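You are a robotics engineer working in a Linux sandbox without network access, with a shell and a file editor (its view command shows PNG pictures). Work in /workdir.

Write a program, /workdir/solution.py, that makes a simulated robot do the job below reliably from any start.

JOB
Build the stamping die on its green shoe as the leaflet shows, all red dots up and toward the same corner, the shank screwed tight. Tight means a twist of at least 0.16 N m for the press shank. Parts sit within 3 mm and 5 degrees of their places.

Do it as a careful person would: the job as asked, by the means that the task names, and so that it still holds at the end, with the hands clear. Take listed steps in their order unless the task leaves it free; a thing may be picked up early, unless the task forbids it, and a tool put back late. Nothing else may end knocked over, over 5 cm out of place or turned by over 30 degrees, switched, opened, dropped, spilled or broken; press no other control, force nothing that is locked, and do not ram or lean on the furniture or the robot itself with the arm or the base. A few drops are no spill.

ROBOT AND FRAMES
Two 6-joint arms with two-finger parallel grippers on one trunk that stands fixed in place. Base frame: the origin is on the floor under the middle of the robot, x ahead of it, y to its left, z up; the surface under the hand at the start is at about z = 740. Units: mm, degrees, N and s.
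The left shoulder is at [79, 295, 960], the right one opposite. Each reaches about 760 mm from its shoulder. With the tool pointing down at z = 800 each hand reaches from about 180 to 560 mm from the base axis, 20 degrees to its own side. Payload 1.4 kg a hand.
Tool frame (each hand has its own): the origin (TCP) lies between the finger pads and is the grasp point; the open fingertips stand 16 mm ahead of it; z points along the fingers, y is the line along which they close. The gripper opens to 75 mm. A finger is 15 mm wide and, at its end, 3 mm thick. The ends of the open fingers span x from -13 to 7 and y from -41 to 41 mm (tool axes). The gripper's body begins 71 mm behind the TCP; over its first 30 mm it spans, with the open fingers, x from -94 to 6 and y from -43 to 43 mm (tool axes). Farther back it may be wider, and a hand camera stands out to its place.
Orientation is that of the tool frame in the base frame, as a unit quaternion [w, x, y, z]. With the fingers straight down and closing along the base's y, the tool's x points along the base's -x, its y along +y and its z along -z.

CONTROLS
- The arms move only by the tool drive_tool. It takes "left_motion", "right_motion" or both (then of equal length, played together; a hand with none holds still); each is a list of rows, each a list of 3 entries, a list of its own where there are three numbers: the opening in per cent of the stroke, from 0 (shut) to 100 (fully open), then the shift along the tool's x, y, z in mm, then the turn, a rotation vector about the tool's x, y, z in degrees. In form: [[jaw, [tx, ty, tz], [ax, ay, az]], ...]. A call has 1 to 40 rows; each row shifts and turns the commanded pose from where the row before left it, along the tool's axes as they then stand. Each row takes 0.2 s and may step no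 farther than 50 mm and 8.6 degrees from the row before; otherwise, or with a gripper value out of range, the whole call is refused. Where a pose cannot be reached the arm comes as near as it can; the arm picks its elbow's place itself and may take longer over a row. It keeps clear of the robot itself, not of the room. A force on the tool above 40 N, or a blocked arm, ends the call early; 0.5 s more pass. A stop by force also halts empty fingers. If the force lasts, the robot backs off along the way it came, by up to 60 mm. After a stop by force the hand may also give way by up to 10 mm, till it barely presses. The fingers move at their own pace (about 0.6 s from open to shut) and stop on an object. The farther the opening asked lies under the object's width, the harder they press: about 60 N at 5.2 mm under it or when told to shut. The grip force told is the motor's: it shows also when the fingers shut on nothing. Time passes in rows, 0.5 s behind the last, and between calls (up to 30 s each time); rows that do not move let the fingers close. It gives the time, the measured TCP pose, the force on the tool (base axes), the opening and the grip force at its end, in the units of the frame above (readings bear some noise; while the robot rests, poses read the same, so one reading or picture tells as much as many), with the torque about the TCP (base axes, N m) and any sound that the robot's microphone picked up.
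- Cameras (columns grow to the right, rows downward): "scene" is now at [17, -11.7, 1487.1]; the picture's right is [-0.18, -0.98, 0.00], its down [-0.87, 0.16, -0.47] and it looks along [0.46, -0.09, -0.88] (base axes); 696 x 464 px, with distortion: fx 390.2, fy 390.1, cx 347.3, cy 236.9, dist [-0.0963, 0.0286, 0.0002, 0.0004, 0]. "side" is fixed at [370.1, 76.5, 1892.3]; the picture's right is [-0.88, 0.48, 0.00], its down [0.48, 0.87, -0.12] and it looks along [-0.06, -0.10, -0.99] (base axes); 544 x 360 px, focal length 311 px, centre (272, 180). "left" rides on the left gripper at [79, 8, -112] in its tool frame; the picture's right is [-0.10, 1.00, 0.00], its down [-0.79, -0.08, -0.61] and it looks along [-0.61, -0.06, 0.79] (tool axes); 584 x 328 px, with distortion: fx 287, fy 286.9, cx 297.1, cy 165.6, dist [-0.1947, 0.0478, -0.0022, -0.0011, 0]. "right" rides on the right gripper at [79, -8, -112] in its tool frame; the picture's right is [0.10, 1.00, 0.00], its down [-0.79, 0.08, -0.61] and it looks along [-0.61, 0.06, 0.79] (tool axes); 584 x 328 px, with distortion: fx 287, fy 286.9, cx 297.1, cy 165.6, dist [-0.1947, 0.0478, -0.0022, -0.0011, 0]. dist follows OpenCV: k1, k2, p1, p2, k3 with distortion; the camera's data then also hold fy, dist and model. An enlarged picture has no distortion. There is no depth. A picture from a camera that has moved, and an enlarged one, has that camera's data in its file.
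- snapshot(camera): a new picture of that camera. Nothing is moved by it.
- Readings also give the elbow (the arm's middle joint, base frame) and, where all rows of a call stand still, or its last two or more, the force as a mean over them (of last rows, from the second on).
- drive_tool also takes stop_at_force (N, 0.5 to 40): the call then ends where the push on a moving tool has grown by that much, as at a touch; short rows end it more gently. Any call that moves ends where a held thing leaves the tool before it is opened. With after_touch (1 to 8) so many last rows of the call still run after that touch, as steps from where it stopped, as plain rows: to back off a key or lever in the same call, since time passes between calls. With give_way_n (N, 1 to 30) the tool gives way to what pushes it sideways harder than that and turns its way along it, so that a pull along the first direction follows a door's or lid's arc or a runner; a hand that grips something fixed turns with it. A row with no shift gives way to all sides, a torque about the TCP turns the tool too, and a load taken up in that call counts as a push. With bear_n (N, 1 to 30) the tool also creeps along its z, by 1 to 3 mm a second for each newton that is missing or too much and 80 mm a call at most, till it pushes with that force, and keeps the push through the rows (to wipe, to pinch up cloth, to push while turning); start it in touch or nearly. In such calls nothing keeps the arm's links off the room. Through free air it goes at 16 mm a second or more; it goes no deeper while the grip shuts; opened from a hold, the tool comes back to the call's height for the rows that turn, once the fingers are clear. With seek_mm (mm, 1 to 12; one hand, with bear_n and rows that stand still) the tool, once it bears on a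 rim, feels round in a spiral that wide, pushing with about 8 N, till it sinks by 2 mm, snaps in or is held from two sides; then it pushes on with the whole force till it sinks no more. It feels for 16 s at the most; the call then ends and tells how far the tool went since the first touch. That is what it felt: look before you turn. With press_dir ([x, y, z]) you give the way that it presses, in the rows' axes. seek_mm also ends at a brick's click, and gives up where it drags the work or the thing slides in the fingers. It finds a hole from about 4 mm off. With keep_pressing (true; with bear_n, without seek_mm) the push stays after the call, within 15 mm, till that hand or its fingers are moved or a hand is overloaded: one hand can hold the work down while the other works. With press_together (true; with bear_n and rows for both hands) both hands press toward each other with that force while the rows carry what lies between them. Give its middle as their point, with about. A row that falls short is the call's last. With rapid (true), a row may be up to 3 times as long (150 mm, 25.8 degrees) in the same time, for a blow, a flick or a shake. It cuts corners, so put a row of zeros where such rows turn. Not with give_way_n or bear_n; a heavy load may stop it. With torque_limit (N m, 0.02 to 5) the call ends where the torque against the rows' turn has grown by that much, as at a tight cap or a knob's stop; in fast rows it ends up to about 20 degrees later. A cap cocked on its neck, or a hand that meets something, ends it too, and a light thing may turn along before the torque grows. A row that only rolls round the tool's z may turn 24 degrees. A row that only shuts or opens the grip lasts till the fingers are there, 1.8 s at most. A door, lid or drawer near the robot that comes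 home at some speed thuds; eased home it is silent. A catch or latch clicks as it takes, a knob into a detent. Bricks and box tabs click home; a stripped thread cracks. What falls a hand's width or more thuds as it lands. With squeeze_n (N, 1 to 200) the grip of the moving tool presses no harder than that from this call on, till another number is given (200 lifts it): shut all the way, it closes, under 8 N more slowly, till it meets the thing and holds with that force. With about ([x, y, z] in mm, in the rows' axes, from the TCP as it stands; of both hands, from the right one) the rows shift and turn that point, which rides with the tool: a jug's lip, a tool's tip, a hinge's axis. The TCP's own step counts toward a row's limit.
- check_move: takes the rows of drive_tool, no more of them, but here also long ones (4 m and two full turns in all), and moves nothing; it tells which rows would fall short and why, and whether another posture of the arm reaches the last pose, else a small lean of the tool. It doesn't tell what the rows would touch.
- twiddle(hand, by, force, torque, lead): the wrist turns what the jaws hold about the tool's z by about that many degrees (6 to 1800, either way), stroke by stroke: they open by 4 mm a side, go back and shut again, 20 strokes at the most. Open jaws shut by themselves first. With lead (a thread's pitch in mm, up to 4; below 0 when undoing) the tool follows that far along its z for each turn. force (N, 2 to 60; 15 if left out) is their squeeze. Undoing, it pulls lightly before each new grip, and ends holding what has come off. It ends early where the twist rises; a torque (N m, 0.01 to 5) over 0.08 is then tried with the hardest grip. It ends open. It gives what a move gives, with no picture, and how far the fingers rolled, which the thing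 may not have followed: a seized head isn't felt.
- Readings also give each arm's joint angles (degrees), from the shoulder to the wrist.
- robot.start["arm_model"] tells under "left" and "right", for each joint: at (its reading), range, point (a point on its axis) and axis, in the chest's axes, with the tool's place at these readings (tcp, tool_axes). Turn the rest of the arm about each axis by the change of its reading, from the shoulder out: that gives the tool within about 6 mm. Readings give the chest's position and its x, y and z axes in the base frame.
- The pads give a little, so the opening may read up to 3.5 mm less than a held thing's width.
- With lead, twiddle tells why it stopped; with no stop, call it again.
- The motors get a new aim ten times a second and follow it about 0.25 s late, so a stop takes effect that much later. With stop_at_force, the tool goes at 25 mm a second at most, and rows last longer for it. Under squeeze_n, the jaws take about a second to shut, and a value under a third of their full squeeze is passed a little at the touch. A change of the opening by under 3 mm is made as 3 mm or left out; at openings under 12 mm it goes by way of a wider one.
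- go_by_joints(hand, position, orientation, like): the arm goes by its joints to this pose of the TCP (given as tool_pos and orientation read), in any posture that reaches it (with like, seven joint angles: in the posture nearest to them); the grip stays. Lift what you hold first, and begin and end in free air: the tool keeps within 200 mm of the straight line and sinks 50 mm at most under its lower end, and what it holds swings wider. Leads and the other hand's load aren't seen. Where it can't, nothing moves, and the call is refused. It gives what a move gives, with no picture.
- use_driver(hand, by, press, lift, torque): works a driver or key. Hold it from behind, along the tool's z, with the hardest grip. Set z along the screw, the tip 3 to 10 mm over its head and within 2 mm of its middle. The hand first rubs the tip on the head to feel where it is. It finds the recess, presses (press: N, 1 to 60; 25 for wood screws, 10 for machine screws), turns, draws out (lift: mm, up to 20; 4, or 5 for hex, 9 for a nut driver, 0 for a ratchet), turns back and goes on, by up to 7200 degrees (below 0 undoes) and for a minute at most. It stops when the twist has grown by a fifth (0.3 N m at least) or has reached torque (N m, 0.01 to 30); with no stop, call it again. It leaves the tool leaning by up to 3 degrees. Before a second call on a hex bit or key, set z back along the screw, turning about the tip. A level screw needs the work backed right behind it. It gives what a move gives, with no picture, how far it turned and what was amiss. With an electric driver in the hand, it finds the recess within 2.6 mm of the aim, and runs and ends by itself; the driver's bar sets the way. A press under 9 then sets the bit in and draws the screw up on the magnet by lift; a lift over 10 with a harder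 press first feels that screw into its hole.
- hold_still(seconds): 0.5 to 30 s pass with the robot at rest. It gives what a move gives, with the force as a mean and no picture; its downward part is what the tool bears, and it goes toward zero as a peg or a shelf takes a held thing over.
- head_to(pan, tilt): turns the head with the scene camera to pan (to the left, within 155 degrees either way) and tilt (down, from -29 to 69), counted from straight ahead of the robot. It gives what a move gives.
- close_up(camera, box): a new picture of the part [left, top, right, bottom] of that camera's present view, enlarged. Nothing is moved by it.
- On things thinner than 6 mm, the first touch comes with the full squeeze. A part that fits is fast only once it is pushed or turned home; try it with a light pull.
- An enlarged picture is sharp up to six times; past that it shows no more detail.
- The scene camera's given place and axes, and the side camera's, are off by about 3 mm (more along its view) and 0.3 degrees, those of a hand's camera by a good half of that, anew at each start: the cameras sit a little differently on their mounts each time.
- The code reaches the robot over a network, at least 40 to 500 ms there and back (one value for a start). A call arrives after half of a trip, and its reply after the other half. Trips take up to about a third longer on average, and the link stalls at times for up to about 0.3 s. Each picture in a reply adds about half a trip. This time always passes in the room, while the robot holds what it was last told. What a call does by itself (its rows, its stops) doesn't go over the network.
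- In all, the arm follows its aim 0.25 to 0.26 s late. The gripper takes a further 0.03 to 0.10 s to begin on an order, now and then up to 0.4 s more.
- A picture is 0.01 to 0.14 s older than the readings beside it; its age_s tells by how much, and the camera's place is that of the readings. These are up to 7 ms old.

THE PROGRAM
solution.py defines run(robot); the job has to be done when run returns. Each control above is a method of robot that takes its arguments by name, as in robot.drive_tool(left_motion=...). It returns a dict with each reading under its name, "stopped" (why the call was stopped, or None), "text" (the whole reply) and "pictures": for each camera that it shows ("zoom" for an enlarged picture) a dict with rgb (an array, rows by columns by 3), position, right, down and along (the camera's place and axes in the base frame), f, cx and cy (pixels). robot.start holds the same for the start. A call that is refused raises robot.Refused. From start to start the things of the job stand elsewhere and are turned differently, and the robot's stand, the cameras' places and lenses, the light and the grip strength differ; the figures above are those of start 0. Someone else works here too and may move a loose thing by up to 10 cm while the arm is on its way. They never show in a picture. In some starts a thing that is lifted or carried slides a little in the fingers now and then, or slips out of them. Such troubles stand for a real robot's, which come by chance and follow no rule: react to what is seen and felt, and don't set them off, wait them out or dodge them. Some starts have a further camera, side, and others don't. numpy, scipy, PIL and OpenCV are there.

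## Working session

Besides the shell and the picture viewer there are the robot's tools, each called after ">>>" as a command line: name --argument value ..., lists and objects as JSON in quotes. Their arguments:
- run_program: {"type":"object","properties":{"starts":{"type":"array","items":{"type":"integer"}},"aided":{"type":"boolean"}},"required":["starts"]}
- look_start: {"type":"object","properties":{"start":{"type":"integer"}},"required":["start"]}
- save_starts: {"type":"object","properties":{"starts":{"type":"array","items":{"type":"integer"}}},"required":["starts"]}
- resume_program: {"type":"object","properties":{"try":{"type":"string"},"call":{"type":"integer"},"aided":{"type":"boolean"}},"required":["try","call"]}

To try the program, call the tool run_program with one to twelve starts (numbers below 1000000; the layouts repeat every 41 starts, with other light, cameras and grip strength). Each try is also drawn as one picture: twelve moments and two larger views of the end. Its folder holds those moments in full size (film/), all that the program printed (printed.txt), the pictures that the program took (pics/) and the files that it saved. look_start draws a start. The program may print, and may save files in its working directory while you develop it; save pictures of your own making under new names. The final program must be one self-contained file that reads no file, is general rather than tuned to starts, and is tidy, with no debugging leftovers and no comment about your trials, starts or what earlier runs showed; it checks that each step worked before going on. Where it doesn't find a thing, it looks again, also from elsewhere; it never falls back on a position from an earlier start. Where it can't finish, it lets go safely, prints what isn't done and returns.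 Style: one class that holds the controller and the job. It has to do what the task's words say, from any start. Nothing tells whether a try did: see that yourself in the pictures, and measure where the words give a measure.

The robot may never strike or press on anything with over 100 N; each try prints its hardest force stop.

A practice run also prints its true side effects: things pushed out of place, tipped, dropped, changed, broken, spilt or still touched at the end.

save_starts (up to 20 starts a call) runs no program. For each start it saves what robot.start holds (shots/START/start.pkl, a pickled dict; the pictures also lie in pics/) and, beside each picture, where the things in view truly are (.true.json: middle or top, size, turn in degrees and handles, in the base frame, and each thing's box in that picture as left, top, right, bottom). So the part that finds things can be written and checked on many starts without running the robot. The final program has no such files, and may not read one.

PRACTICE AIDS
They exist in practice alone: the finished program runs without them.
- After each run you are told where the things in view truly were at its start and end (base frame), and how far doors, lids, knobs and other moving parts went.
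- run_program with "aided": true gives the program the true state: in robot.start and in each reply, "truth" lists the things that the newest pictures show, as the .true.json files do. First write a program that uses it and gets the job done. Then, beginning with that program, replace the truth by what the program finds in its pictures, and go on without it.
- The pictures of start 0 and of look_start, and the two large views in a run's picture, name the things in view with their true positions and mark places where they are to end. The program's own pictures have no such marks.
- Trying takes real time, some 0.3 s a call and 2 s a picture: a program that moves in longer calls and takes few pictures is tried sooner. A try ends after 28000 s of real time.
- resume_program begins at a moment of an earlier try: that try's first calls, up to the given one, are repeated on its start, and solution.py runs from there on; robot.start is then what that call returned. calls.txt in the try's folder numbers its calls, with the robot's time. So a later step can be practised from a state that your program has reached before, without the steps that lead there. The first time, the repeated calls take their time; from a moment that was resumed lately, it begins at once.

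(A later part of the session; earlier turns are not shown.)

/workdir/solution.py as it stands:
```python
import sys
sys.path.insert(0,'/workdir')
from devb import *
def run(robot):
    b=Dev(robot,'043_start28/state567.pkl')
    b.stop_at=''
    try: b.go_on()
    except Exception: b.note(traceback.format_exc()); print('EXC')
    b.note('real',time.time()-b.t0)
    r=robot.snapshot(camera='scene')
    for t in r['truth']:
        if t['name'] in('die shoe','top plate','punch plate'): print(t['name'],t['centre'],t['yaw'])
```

```bash
cd /workdir && wc -l src/*.py final.py && cat res.sh && cat build.py
```

```text
    73 src/a_geometry.py
   263 src/b_shapes.py
   365 src/c_sight.py
   118 src/d_arm.py
   113 src/e_hand.py
  1076 src/f_builder.py
  1993 final.py
  4001 total
#!/bin/bash
# res.sh RUN CALL : solution.py that resumes from a state ; no args: fresh dev wrapper
if [ -n "$1" ]; then A="b=Dev(robot,'$1/state$2.pkl')"; G=go_on; else A="b=Dev(robot)"; G=build; fi
cat > /workdir/solution.py <<EE
import sys
sys.path.insert(0,'/workdir')
from devb import *
def run(robot):
    $A
    b.stop_at='$3'
    try: b.$G()
    except Exception: b.note(traceback.format_exc()); print('EXC')
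    b.note('real',time.time()-b.t0)
EE
import glob
src=''.join(open(f).read() for f in sorted(glob.glob('/workdir/src/*.py')))
open('/workdir/sol.py','w').write(src)
print(len(src.splitlines()),'lines')
import re
t=open('/workdir/sol.py').read()
t=re.sub(r'^ *self\.note\(.*\n','',t,flags=re.M)
t=t.replace('''    def note(self, *what):
        pass

''','')
t=t.replace('\n\n\n\ndef camera_pose','\n\n\ndef camera_pose')
assert 'note' not in t
compile(t,'final','exec')
open('/workdir/final.py','w').write(t)
```

```bash
cd /workdir && python3 build.py && sed -n 1,470p final.py
```

```text
2008 lines
"""Builds the stamping die on its shoe.

The head camera finds the parts.  Each is then picked up and set in its seat under the hand's own
camera, which measures the held part and the die in one picture by fitting their edges.
Units: mm, N, s; angles in radians unless a name or a call says degrees.  Poses are 4x4 matrices.
"""
import copy
import functools
import itertools
from types import SimpleNamespace

import cv2
import numpy as np
from scipy.linalg import block_diag
from scipy.spatial import ConvexHull
from scipy.spatial.transform import Rotation

DEG = np.pi / 180
TABLE = 740.0
X, Y, Z = np.eye(3)


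# ---------------------------------------------------------------------------------- poses

def rot(vector):
    return cv2.Rodrigues(np.asarray(vector, float))[0]


def rotvec(R):
    return Rotation.from_matrix(R).as_rotvec()


def pose(p=(0, 0, 0), R=np.eye(3)):
    T = np.eye(4)
    T[:3, :3], T[:3, 3] = R, p
    return T


def turn(axis, angle, about=(0, 0, 0)):
    R = rot(np.multiply(axis, angle))
    return pose(about - R @ about, R)


def inv(T):
    return np.linalg.inv(T)


def apply(T, points):
    return np.asarray(points) @ np.swapaxes(T[..., :3, :3], -1, -2) + (T[:3, 3] if T.ndim == 2 else T[:, None, :3, 3])


def offset(A, B):
    """The shift and the turn that lead from pose A to pose B, in their parent's axes."""
    return np.r_[B[:3, 3] - A[:3, 3], rotvec(B[:3, :3] @ A[:3, :3].T)]


def moved(T, step):
    return pose(T[:3, 3] + step[:3], rot(step[3:]) @ T[:3, :3])


def raised(T, height):
    return pose((0, 0, height)) @ T


def norm(v):
    return float(np.linalg.norm(v))


def spread(shift, degrees):
    """The covariance of a pose, from its standard deviations along and about the three axes."""
    return np.diag(np.r_[np.broadcast_to(shift, 3), np.broadcast_to(degrees, 3) * DEG] ** 2 + 1e-10)


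# --------------------------------------------------------------------------------- shapes

def rect(length, width, x=0, y=0):
    return 4, x, y, length / 2, width / 2


def disc(diameter, x=0, y=0):
    return 16, x, y, diameter / 2, diameter / 2


class Shape:
    """A body as the cameras and the planner know it: edge samples, convex solids, coloured spots."""

    def __init__(self, spacing=2.0):
        self.spacing = spacing
        self.edges = np.zeros((0, 7))       # point, tangent, radius of the tube whose outline is seen
        self.solids = []                    # half-spaces of a solid and of the holes through it
        self.boxes = []                     # middle, half sizes, whether it is round
        self.spots = []                     # point on the surface, its colour
        self.low, self.high = np.full(3, np.inf), np.full(3, -np.inf)
        self.is_plate = False

    def line(self, a, b, radii=(0, 0)):
        a, b = np.array(a, float), np.array(b, float)
        n = max(2, round(norm(b - a) / self.spacing))
        s = (np.arange(n)[:, None] + 0.5) / n
        rows = np.c_[a + s * (b - a), np.tile((b - a) / norm(b - a), (n, 1)), radii[0] + s * (radii[1] - radii[0])]
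        self.edges = np.vstack([self.edges, rows])
        return self

    def outline(self, figure, z, tube=0):
        sides, x, y, a, b = figure
        if sides == 4:
            corners = [(x - a, y - b, z), (x + a, y - b, z), (x + a, y + b, z), (x - a, y + b, z)]
            for i in range(4):
                self.line(corners[i - 1], corners[i])
        else:
            n = 16 if a < 5 else 28 if a < 10 else 40
            c, s = np.cos(np.arange(n) * 2 * np.pi / n), np.sin(np.arange(n) * 2 * np.pi / n)
            self.edges = np.vstack([self.edges, np.c_[x + a * c, y + a * s, z + 0 * c, -s, c, 0 * c, tube + 0 * c]])
        return self

    @staticmethod
    def half_spaces(figure, z0, z1, grow, slope=0):
        sides, x, y, a, b = figure
        k = np.arange(sides)
        c, s = np.cos(k * 2 * np.pi / sides), np.sin(k * 2 * np.pi / sides)
        reach = np.where(k % 2, b, a) * (np.cos(np.pi / sides) if sides > 4 and grow < 0 else 1) + grow
        walls = np.c_[c, s, slope + 0 * c, reach + c * x + s * y + slope * z0]
        return np.vstack([walls, [0, 0, 1, z1 + grow], [0, 0, -1, grow - z0]])

    def solid(self, figure, z0, z1, holes=(), slope=0):
        sides, x, y, a, b = figure
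        self.solids.append((self.half_spaces(figure, z0, z1, -0.15, slope),
                            [self.half_spaces(hole, z0, z1, 0.15) for hole in holes]))
        self.boxes.append((np.array([x, y, (z0 + z1) / 2]), np.array([a, b, (z1 - z0) / 2]), sides > 4))
        return self.cover([(x - a, y - b, z0), (x + a, y + b, z1)])

    def cover(self, points):
        self.low, self.high = np.min([self.low, *points], 0), np.max([self.high, *points], 0)
        self.middle, self.sizes = (self.low + self.high) / 2, self.high - self.low
        return self

    def prism(self, figure, z0, z1, holes=(), top=None, rims=(True, True)):
        """An upright box or cylinder with holes through it; with `top`, a cone that ends in this diameter."""
        sides, x, y, a, _ = figure
        upper = figure if top is None else disc(top, x, y)
        for rim, z, shown in zip((figure, upper), (z0, z1), rims):
            if shown:
                self.outline(rim, z)
        for hole in holes:
            self.outline(hole, z0).outline(hole, z1)
        for n, cx, cy, dx, dy in (figure, *holes):
            if n == 4:
                for i, j in itertools.product((-1, 1), repeat=2):
                    self.line((cx + i * dx, cy + j * dy, z0), (cx + i * dx, cy + j * dy, z1))
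        if sides > 4:
            for side in (-1, 1):
                self.line((x, y, z0), (x, y, z1), (side * a, side * upper[3]))
        return self.solid(figure, z0, z1, holes, (a - upper[3]) / (z1 - z0))

    def hull(self, points):
        planes = np.unique(ConvexHull(points).equations.round(5), axis=0)
        self.solids.append((planes * [1, 1, 1, -1], []))
        return self.cover(points)

    def paint(self, colour, xs, ys, zs):
        self.spots += [(np.array(p, float), colour) for p in itertools.product(xs, ys, zs)]
        return self

    def dot(self, diameter, x, y, z):
        return self.outline(disc(diameter, x, y), z).paint("red", (x - 1, x + 1), (y - 1, y + 1), (z,))

    def contour(self, eye):
        """The points and tangents of the edges, with the outlines of round faces as seen from `eye`."""
        points, tangents, radii = self.edges[:, :3], self.edges[:, 3:6], self.edges[:, 6:]
        side = np.cross(tangents, eye - points)
        distance = np.linalg.norm(side, axis=1, keepdims=True) + 1e-9
        side /= distance
        k = np.minimum(np.abs(radii) / distance, 1)
        return points + radii * side * np.sqrt(1 - k * k) + np.abs(radii) * k * np.cross(side, tangents), tangents

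    def hides(self, eye, points):
        """Which of the points this body hides from `eye`."""
        def span(planes, index):
            rate = (eye - points[index]) @ planes[:, :3].T
            t = (planes[:, 3] - points[index] @ planes[:, :3].T) / np.where(np.abs(rate) < 1e-9, 1e-9, rate)
            return np.where(rate <= -1e-9, t, 0).max(1), np.where(rate > -1e-9, t, 1).min(1)

        hidden = np.zeros(len(points), bool)
        rays, way = points - eye, self.middle - eye
        near = (rays @ way) ** 2 > (rays * rays).sum(1) * (way @ way - self.sizes @ self.sizes / 4)
        for planes, holes in self.solids if near.any() else ():
            index = np.flatnonzero(near & ~hidden)
            enter, leave = span(planes, index)
            keep = enter < leave
            for hole in holes:
                index, enter, leave = index[keep], enter[keep], leave[keep]
                a, b = span(hole, index)
                keep = (a > enter + 1e-9) | (b < leave - 1e-9)
            hidden[index[keep]] = True
        return hidden

    def distance(self, points):
        """The signed distance of points from the body, its holes taken as filled."""
        nearest = np.full(points.shape[:-1], np.inf)
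        for middle, half, is_round in self.boxes:
            d = np.abs(points - middle)
            if is_round:
                d = np.stack([np.hypot(d[..., 0], d[..., 1]) - half[0], d[..., 2] - half[2]], -1)
            else:
                d = d - half
            nearest = np.minimum(nearest, np.linalg.norm(np.maximum(d, 0), axis=-1) + np.minimum(d.max(-1), 0))
        return nearest

    def resting(self, tilt):
        """Its pose on the table, over the origin, when it is turned by this rotation vector in degrees."""
        T = pose(R=rot(np.multiply(tilt, DEG))) @ pose(-self.middle)
        tangents = self.edges[:, 3:6] @ T[:3, :3].T
        lowest = apply(T, self.edges[:, :3])[:, 2] - np.abs(self.edges[:, 6]) * np.hypot(*tangents.T[:2])
        return raised(T, TABLE - lowest.min())

    def fallen(self, T, tilt):
        """Its pose on the table when it comes down from pose T to rest in this way."""
        way = self.resting(tilt)
        R = T[:3, :3] @ way[:3, :3].T
        yaw = np.arctan2(R[1, 0] - R[0, 1], R[0, 0] + R[1, 1])
        return pose(apply(T, self.middle) * [1, 1, 0], rot(Z * yaw)) @ way


PILLAR_HOLES = [disc(16.6, -58), disc(16.6, 58)]
PUNCH_HOLES = [disc(6.5, -16), rect(22.2, 25.2, 12)]


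def shoe_shape():
    shape = Shape(3).prism(rect(170, 100), 14, 24, [rect(65.6, 41.6), disc(17, -58), disc(17, 58)])
    shape.prism(rect(170, 100), 0, 14, rims=(True, False)).dot(12, -74, -39.5, 24)
    for x, y in itertools.product((-22, 22), (-29, 29)):
        shape.prism(disc(5, x, y), 24, 30.5, rims=(False, False))
        shape.prism(disc(5, x, y), 30.5, 33, top=2.6, rims=(False, True))
    return shape.paint("green", (-20, 0, 20), (-8, 8), (14,)).paint("grey", (-45, 0, 45, 75), (-42, 42), (24,))


def plate_shape(height, colour, holes):
    shape = Shape(3).prism(rect(152, 56), 0, height, PILLAR_HOLES + holes)
    shape.is_plate = True
    return shape.paint(colour, (-50, -30, -10, 10, 30, 50), (-20, 20), (0, height))


def spring_shape():
    shape = Shape().solid(disc(27), 1, 31, [disc(19.5)])
    for side in (-1, 1):
        shape.outline(disc(23.2), 29.4, side * 2.6).outline(disc(23.2), 2.6, side * 2.6)
        shape.line((0, 0, 6), (0, 0, 26), (side * 14, side * 14))
    for angle in np.arange(8) * 45 * DEG:
        shape.paint("blue", (11.6 * np.cos(angle),), (11.6 * np.sin(angle),), (0, 32))
    return shape


def mount_shape():
    """The robot's beam and shoulders."""
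    shape = Shape().solid(rect(400, 856, -36), 788, 858)
    for y in (-300, 300):
        shape.solid(disc(100, 60, y), 858, 915).solid(disc(130, 60, y), 915, 1050)
    return shape


def leaflet_shape():
    shape = Shape(10).outline(rect(297, 420), 0).solid(rect(297, 420), -4, 0)
    return shape.paint("paper", (-144, 144), (-180, -90, 0, 90, 180), (0,)).paint("paper", (120,), (-190, -120, -50), (0,))


SHAPES = {
    "shoe": shoe_shape(),
    "insert": Shape().prism(rect(64, 40), 0, 20, PUNCH_HOLES).dot(8, -25, -13.2, 20)
                     .paint("dark", (-8, -3, 28), (-16, 16), (0, 20)).paint("dark", (-26,), (4, 14), (0, 20)),
    "guide": Shape().prism(rect(68, 14), 0, 14, [disc(6.5, -22), disc(6.5, 22)])
                    .paint("gold", (-30, -13, 0, 13, 30), (-3, 3), (0, 14))
                    .paint("gold", (-25, -8, 8, 25), (-7, 7), (7,)),
    "pillar": Shape().prism(disc(13), 0, 4.7, top=16, rims=(True, False))
                     .prism(disc(16), 4.7, 107.3, rims=(True, False))
                     .prism(disc(16), 107.3, 112, top=13, rims=(False, True))
                     .paint("steel", (-5.7, 5.7), (-5.7, 5.7), (30, 56, 82)),
    "stripper": plate_shape(8, "dark", PUNCH_HOLES).dot(8, -68, -20, 8),
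    "spring": spring_shape(),
    "punch plate": plate_shape(12, "grey", PUNCH_HOLES).dot(8, -68, -20, 12),
    "round punch": Shape(1.5).prism(disc(5.5), 0, 49, rims=(True, False))
                             .prism(disc(13), 49, 58, rims=(True, False))
                             .prism(disc(13), 58, 59, top=11.6, rims=(False, True))
                             .paint("gold", (-2, 2), (-2, 2), (10, 25, 40)),
    "square punch": Shape().prism(rect(21, 24), 0, 49, rims=(True, False))
                           .prism(rect(27, 30), 49, 58.3, rims=(True, False))
                           .prism(rect(26.2, 29.2), 58.3, 59, rims=(False, True))
                           .paint("gold", (-10.5, 10.5), (-6, 6), (10, 22, 34))
                           .paint("gold", (-5, 5), (-12, 12), (10, 22, 34)),
    "top plate": plate_shape(18, "orange", [disc(10)]),
    "shank": Shape(1.5).prism(disc(7.6), 0, 2, top=9.8, rims=(True, False))
                       .prism(disc(9.8), 2, 6.8, rims=(False, True))
                       .prism(disc(28), 7, 19.5, rims=(True, False)).prism(disc(25), 19.5, 45, rims=(False, False))
                       .prism(disc(25), 45, 47, top=21)
                       .paint("black", (-8.9, 8.9), (-8.9, 8.9), (24, 32, 40)).paint("black", (-5, 5), (0,), (47,))
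                       .paint("black", (-10, 10), (-10, 10), (13,)),
    "rest": Shape().prism(disc(40), 0, 10, [disc(11.8)]).paint("black", (-10, 10), (-10, 0, 10), (10,)),
    "block": Shape(4).prism(rect(210, 56), 0, 30, [disc(18, -75), disc(18, -25), disc(7.8, 25), rect(23.7, 26.6, 75)])
                     .paint("wood", (-95, -50, 0, 50, 97), (-20, 20), (30,)),
    "leaflet": leaflet_shape(),
    "mount": mount_shape(),
}

# The ways in which a thing can rest on the table, the usual one first: rotation vectors in degrees.
UPRIGHT, UPSIDE_DOWN = 0 * X, 180 * X
WAYS = {
    "leaflet": [-60 * Y],
    "block": [UPRIGHT],
    "shoe": [UPRIGHT],
    "top plate": [UPRIGHT],
    "punch plate": [UPRIGHT, UPSIDE_DOWN],
    "stripper": [UPRIGHT, UPSIDE_DOWN],
    "insert": [UPRIGHT, UPSIDE_DOWN, 90 * X, -90 * X],
    "square punch": [UPRIGHT, 86.5 * X, 86.5 * Y, UPSIDE_DOWN],
    "guide": [UPRIGHT, 90 * X],
    "spring": [UPRIGHT, 90 * X],
    "rest": [UPRIGHT],
    "shank": [92.8 * X, UPSIDE_DOWN],
    "pillar": [90 * X, UPRIGHT],
    "round punch": [85.6 * X, UPSIDE_DOWN],
}
# Logarithms of brightness, red over green and green over blue, against the table's; and their spreads.
COLOURS = {
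    "table": ((-0.1, 0, 0), (0.4, 0.035, 0.04)),
    "shade": ((-0.25, 0.01, 0.01), (0.5, 0.06, 0.07)),
    "paper": ((0.1, -0.03, -0.07), (0.3, 0.045, 0.06)),
    "grey": ((-0.2, -0.04, -0.1), (0.4, 0.04, 0.045)),
    "steel": ((-0.45, 0.03, 0.02), (0.3, 0.1, 0.15)),
    "dark": ((-1.05, -0.08, -0.15), (0.4, 0.09, 0.1)),
    "black": ((-1.0, -0.03, -0.07), (0.5, 0.09, 0.13)),
    "wood": ((-0.3, 0.18, 0.27), (0.4, 0.08, 0.11)),
    "gold": ((-0.55, 0.21, 0.8), (0.5, 0.13, 0.35)),
    "orange": ((-0.85, 0.6, 1.1), (0.5, 0.2, 0.4)),
    "red": ((-0.7, 1.1, 0), (0.6, 0.5, 0.25)),
    "green": ((-0.8, -0.38, 0.06), (0.5, 0.16, 0.14)),
    "blue": ((-0.65, -0.42, -0.7), (0.6, 0.25, 0.3)),
}

# ---------------------------------------------------------------------------------- sight

ON_TABLE = spread((4, 4, 0.2), (0.05, 0.05, 3))
GRID_STEP = 5
GRID = np.stack(np.meshgrid(np.arange(130, 1000, GRID_STEP), np.arange(-800, 470, GRID_STEP), TABLE + 2), -1)[:, :, 0]


class Frame:
    """A pose within a parent frame (the base frame if None), the covariance of it, and the body there."""

    def __init__(self, T, parent=None, cov=None, kind=None):
        self.T, self.parent, self.cov, self.kind = T, parent, cov, kind
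        self.shape = SHAPES.get(kind)
        self.seat = None                    # where in its parent it is expected
        self.place = None                   # the hole or seat that it was last in or over
        self.built_in = False

    def put(self, parent, T, cov):
        self.parent, self.T, self.seat, self.cov = parent, T, T, cov

    def world(self):
        return self.T if self.parent is None else self.parent.world() @ self.T

    def rides_on(self, other):
        return self is other or (self.parent is not None and self.parent.rides_on(other))

    def corners(self, margin=0):
        return apply(self.world(), list(itertools.product(*zip(self.shape.low - margin, self.shape.high + margin))))

    def middle(self):
        return apply(self.world(), self.shape.middle)

    def distance(self, points):
        return self.shape.distance(apply(inv(self.world()), points))

    def extent(self):
        corners = self.corners()
        return corners.min(0), corners.max(0)

    def jacobian(self, points):
        """How base-frame points that ride on this frame move with its shift and turn: n x 3 x 6."""
        R = np.eye(3) if self.parent is None else self.parent.world()[:3, :3]
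        arms = points - self.world()[:3, 3]
        swing = np.cross(R.T[None], arms[:, None]).transpose(0, 2, 1)
        return np.concatenate([np.broadcast_to(R, swing.shape), swing], 2)


class Place(Frame):
    """The seat of a part in or on a host, and how far the part goes in from its first touch."""

    def __init__(self, kind, host, seat, depth):
        super().__init__(pose(seat), host, kind=kind)
        self.depth, self.taken = depth, False
        self.covered = self.shape.is_plate  # whether the part, held over it, hides it from the hand

    def error(self, part):
        return offset(self.world(), part.world())

    def is_under(self, part):
        """Whether the part stands upright in this place or over it."""
        error = self.error(part)
        return norm(error[:2]) < 5 and norm(error[3:5]) < 20 * DEG

    def foot_height(self, part):
        """How high over the seat the part's foot is, at its higher end."""
        error = self.error(part)
        return error[2] + norm(error[3:5]) * 0.38 * self.shape.sizes[0]

    def root(self):
        return self.parent.parent or self.parent


class View:
    """An enlarged picture, which has no distortion, and the frame of its camera."""

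    def __init__(self, picture, camera, blockers):
        self.camera, self.blockers = camera, blockers
        self.f, self.centre = picture["f"], np.array([picture["cx"], picture["cy"]])
        self.rgb = picture["rgb"]
        self.size = np.array(self.rgb.shape[1::-1])
        self.image = cv2.GaussianBlur(self.rgb.astype(np.float32), (0, 0), 0.9)
        shown = cv2.dilate(self.rgb.max(2), np.ones((5, 5)))
        self.filled = cv2.erode(shown, np.ones((11, 11)), borderValue=0) > 0
        self.edge_maps = {}

    def project(self, points):
        local = apply(inv(self.camera.world()), points)
        return self.f * local[:, :2] / np.maximum(local[:, 2:], 1e-3) + self.centre, local

    def pixel(self, points):
        """The rows and the columns at which points show; the picture's rim for those outside."""
        return tuple(np.clip(self.project(points)[0].round(), 0, self.size - 1).astype(int).T[::-1])

    def visible(self, points, bodies):
        index = np.flatnonzero(self.filled[self.pixel(points)])
        eye = self.camera.world()[:3, 3]
        for body in dict.fromkeys([*self.blockers, *bodies]):
            T = inv(body.world())
            index = index[~body.shape.hides(apply(T, eye), apply(T, points[index]))]
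        return index

    def contour(self, body):
        T = body.world()
        points, tangents = body.shape.contour(apply(inv(T), self.camera.world()[:3, 3]))
        return apply(T, points), tangents @ T[:3, :3].T

    def visible_edges(self, bodies):
        """For each body, the indices of its edge samples that are in sight."""
        points = [self.contour(body)[0] for body in bodies]
        index = self.visible(np.vstack(points), bodies)
        ends = np.cumsum([0] + [len(p) for p in points])
        return {body: index[(index >= a) & (index < b)] - a for body, a, b in zip(bodies, ends, ends[1:])}

    def samples(self, seen, free):
        """Pixels and normals of edge samples, and how the pixels move with the free frames."""
        R = self.camera.world()[:3, :3]
        out = []
        for body, index in seen.items():
            points, tangents = (a[index] for a in self.contour(body))
            pixels, local = self.project(points)
            normals = np.cross(local, tangents @ R)[:, :2]
            normals /= np.linalg.norm(normals, axis=1, keepdims=True) + 1e-9
            flow = (R.T[None, :2] - (local[:, :2] / local[:, 2:])[..., None] * R.T[2]) * (self.f / local[:, 2])[:, None, None]
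            J = np.zeros((len(index), 2, 6 * len(free)))
            for k, frame in enumerate(free):
                sign = body.rides_on(frame) - self.camera.rides_on(frame)
                if sign:
                    J[..., 6 * k:6 * k + 6] = sign * flow @ frame.jacobian(points)
            out.append((pixels, normals, J))
        return [np.concatenate(column) for column in zip(*out)]

    def edges_near(self, pixels, normals, width, count=4):
        """The offsets and strengths of the strongest edges across each sample."""
```

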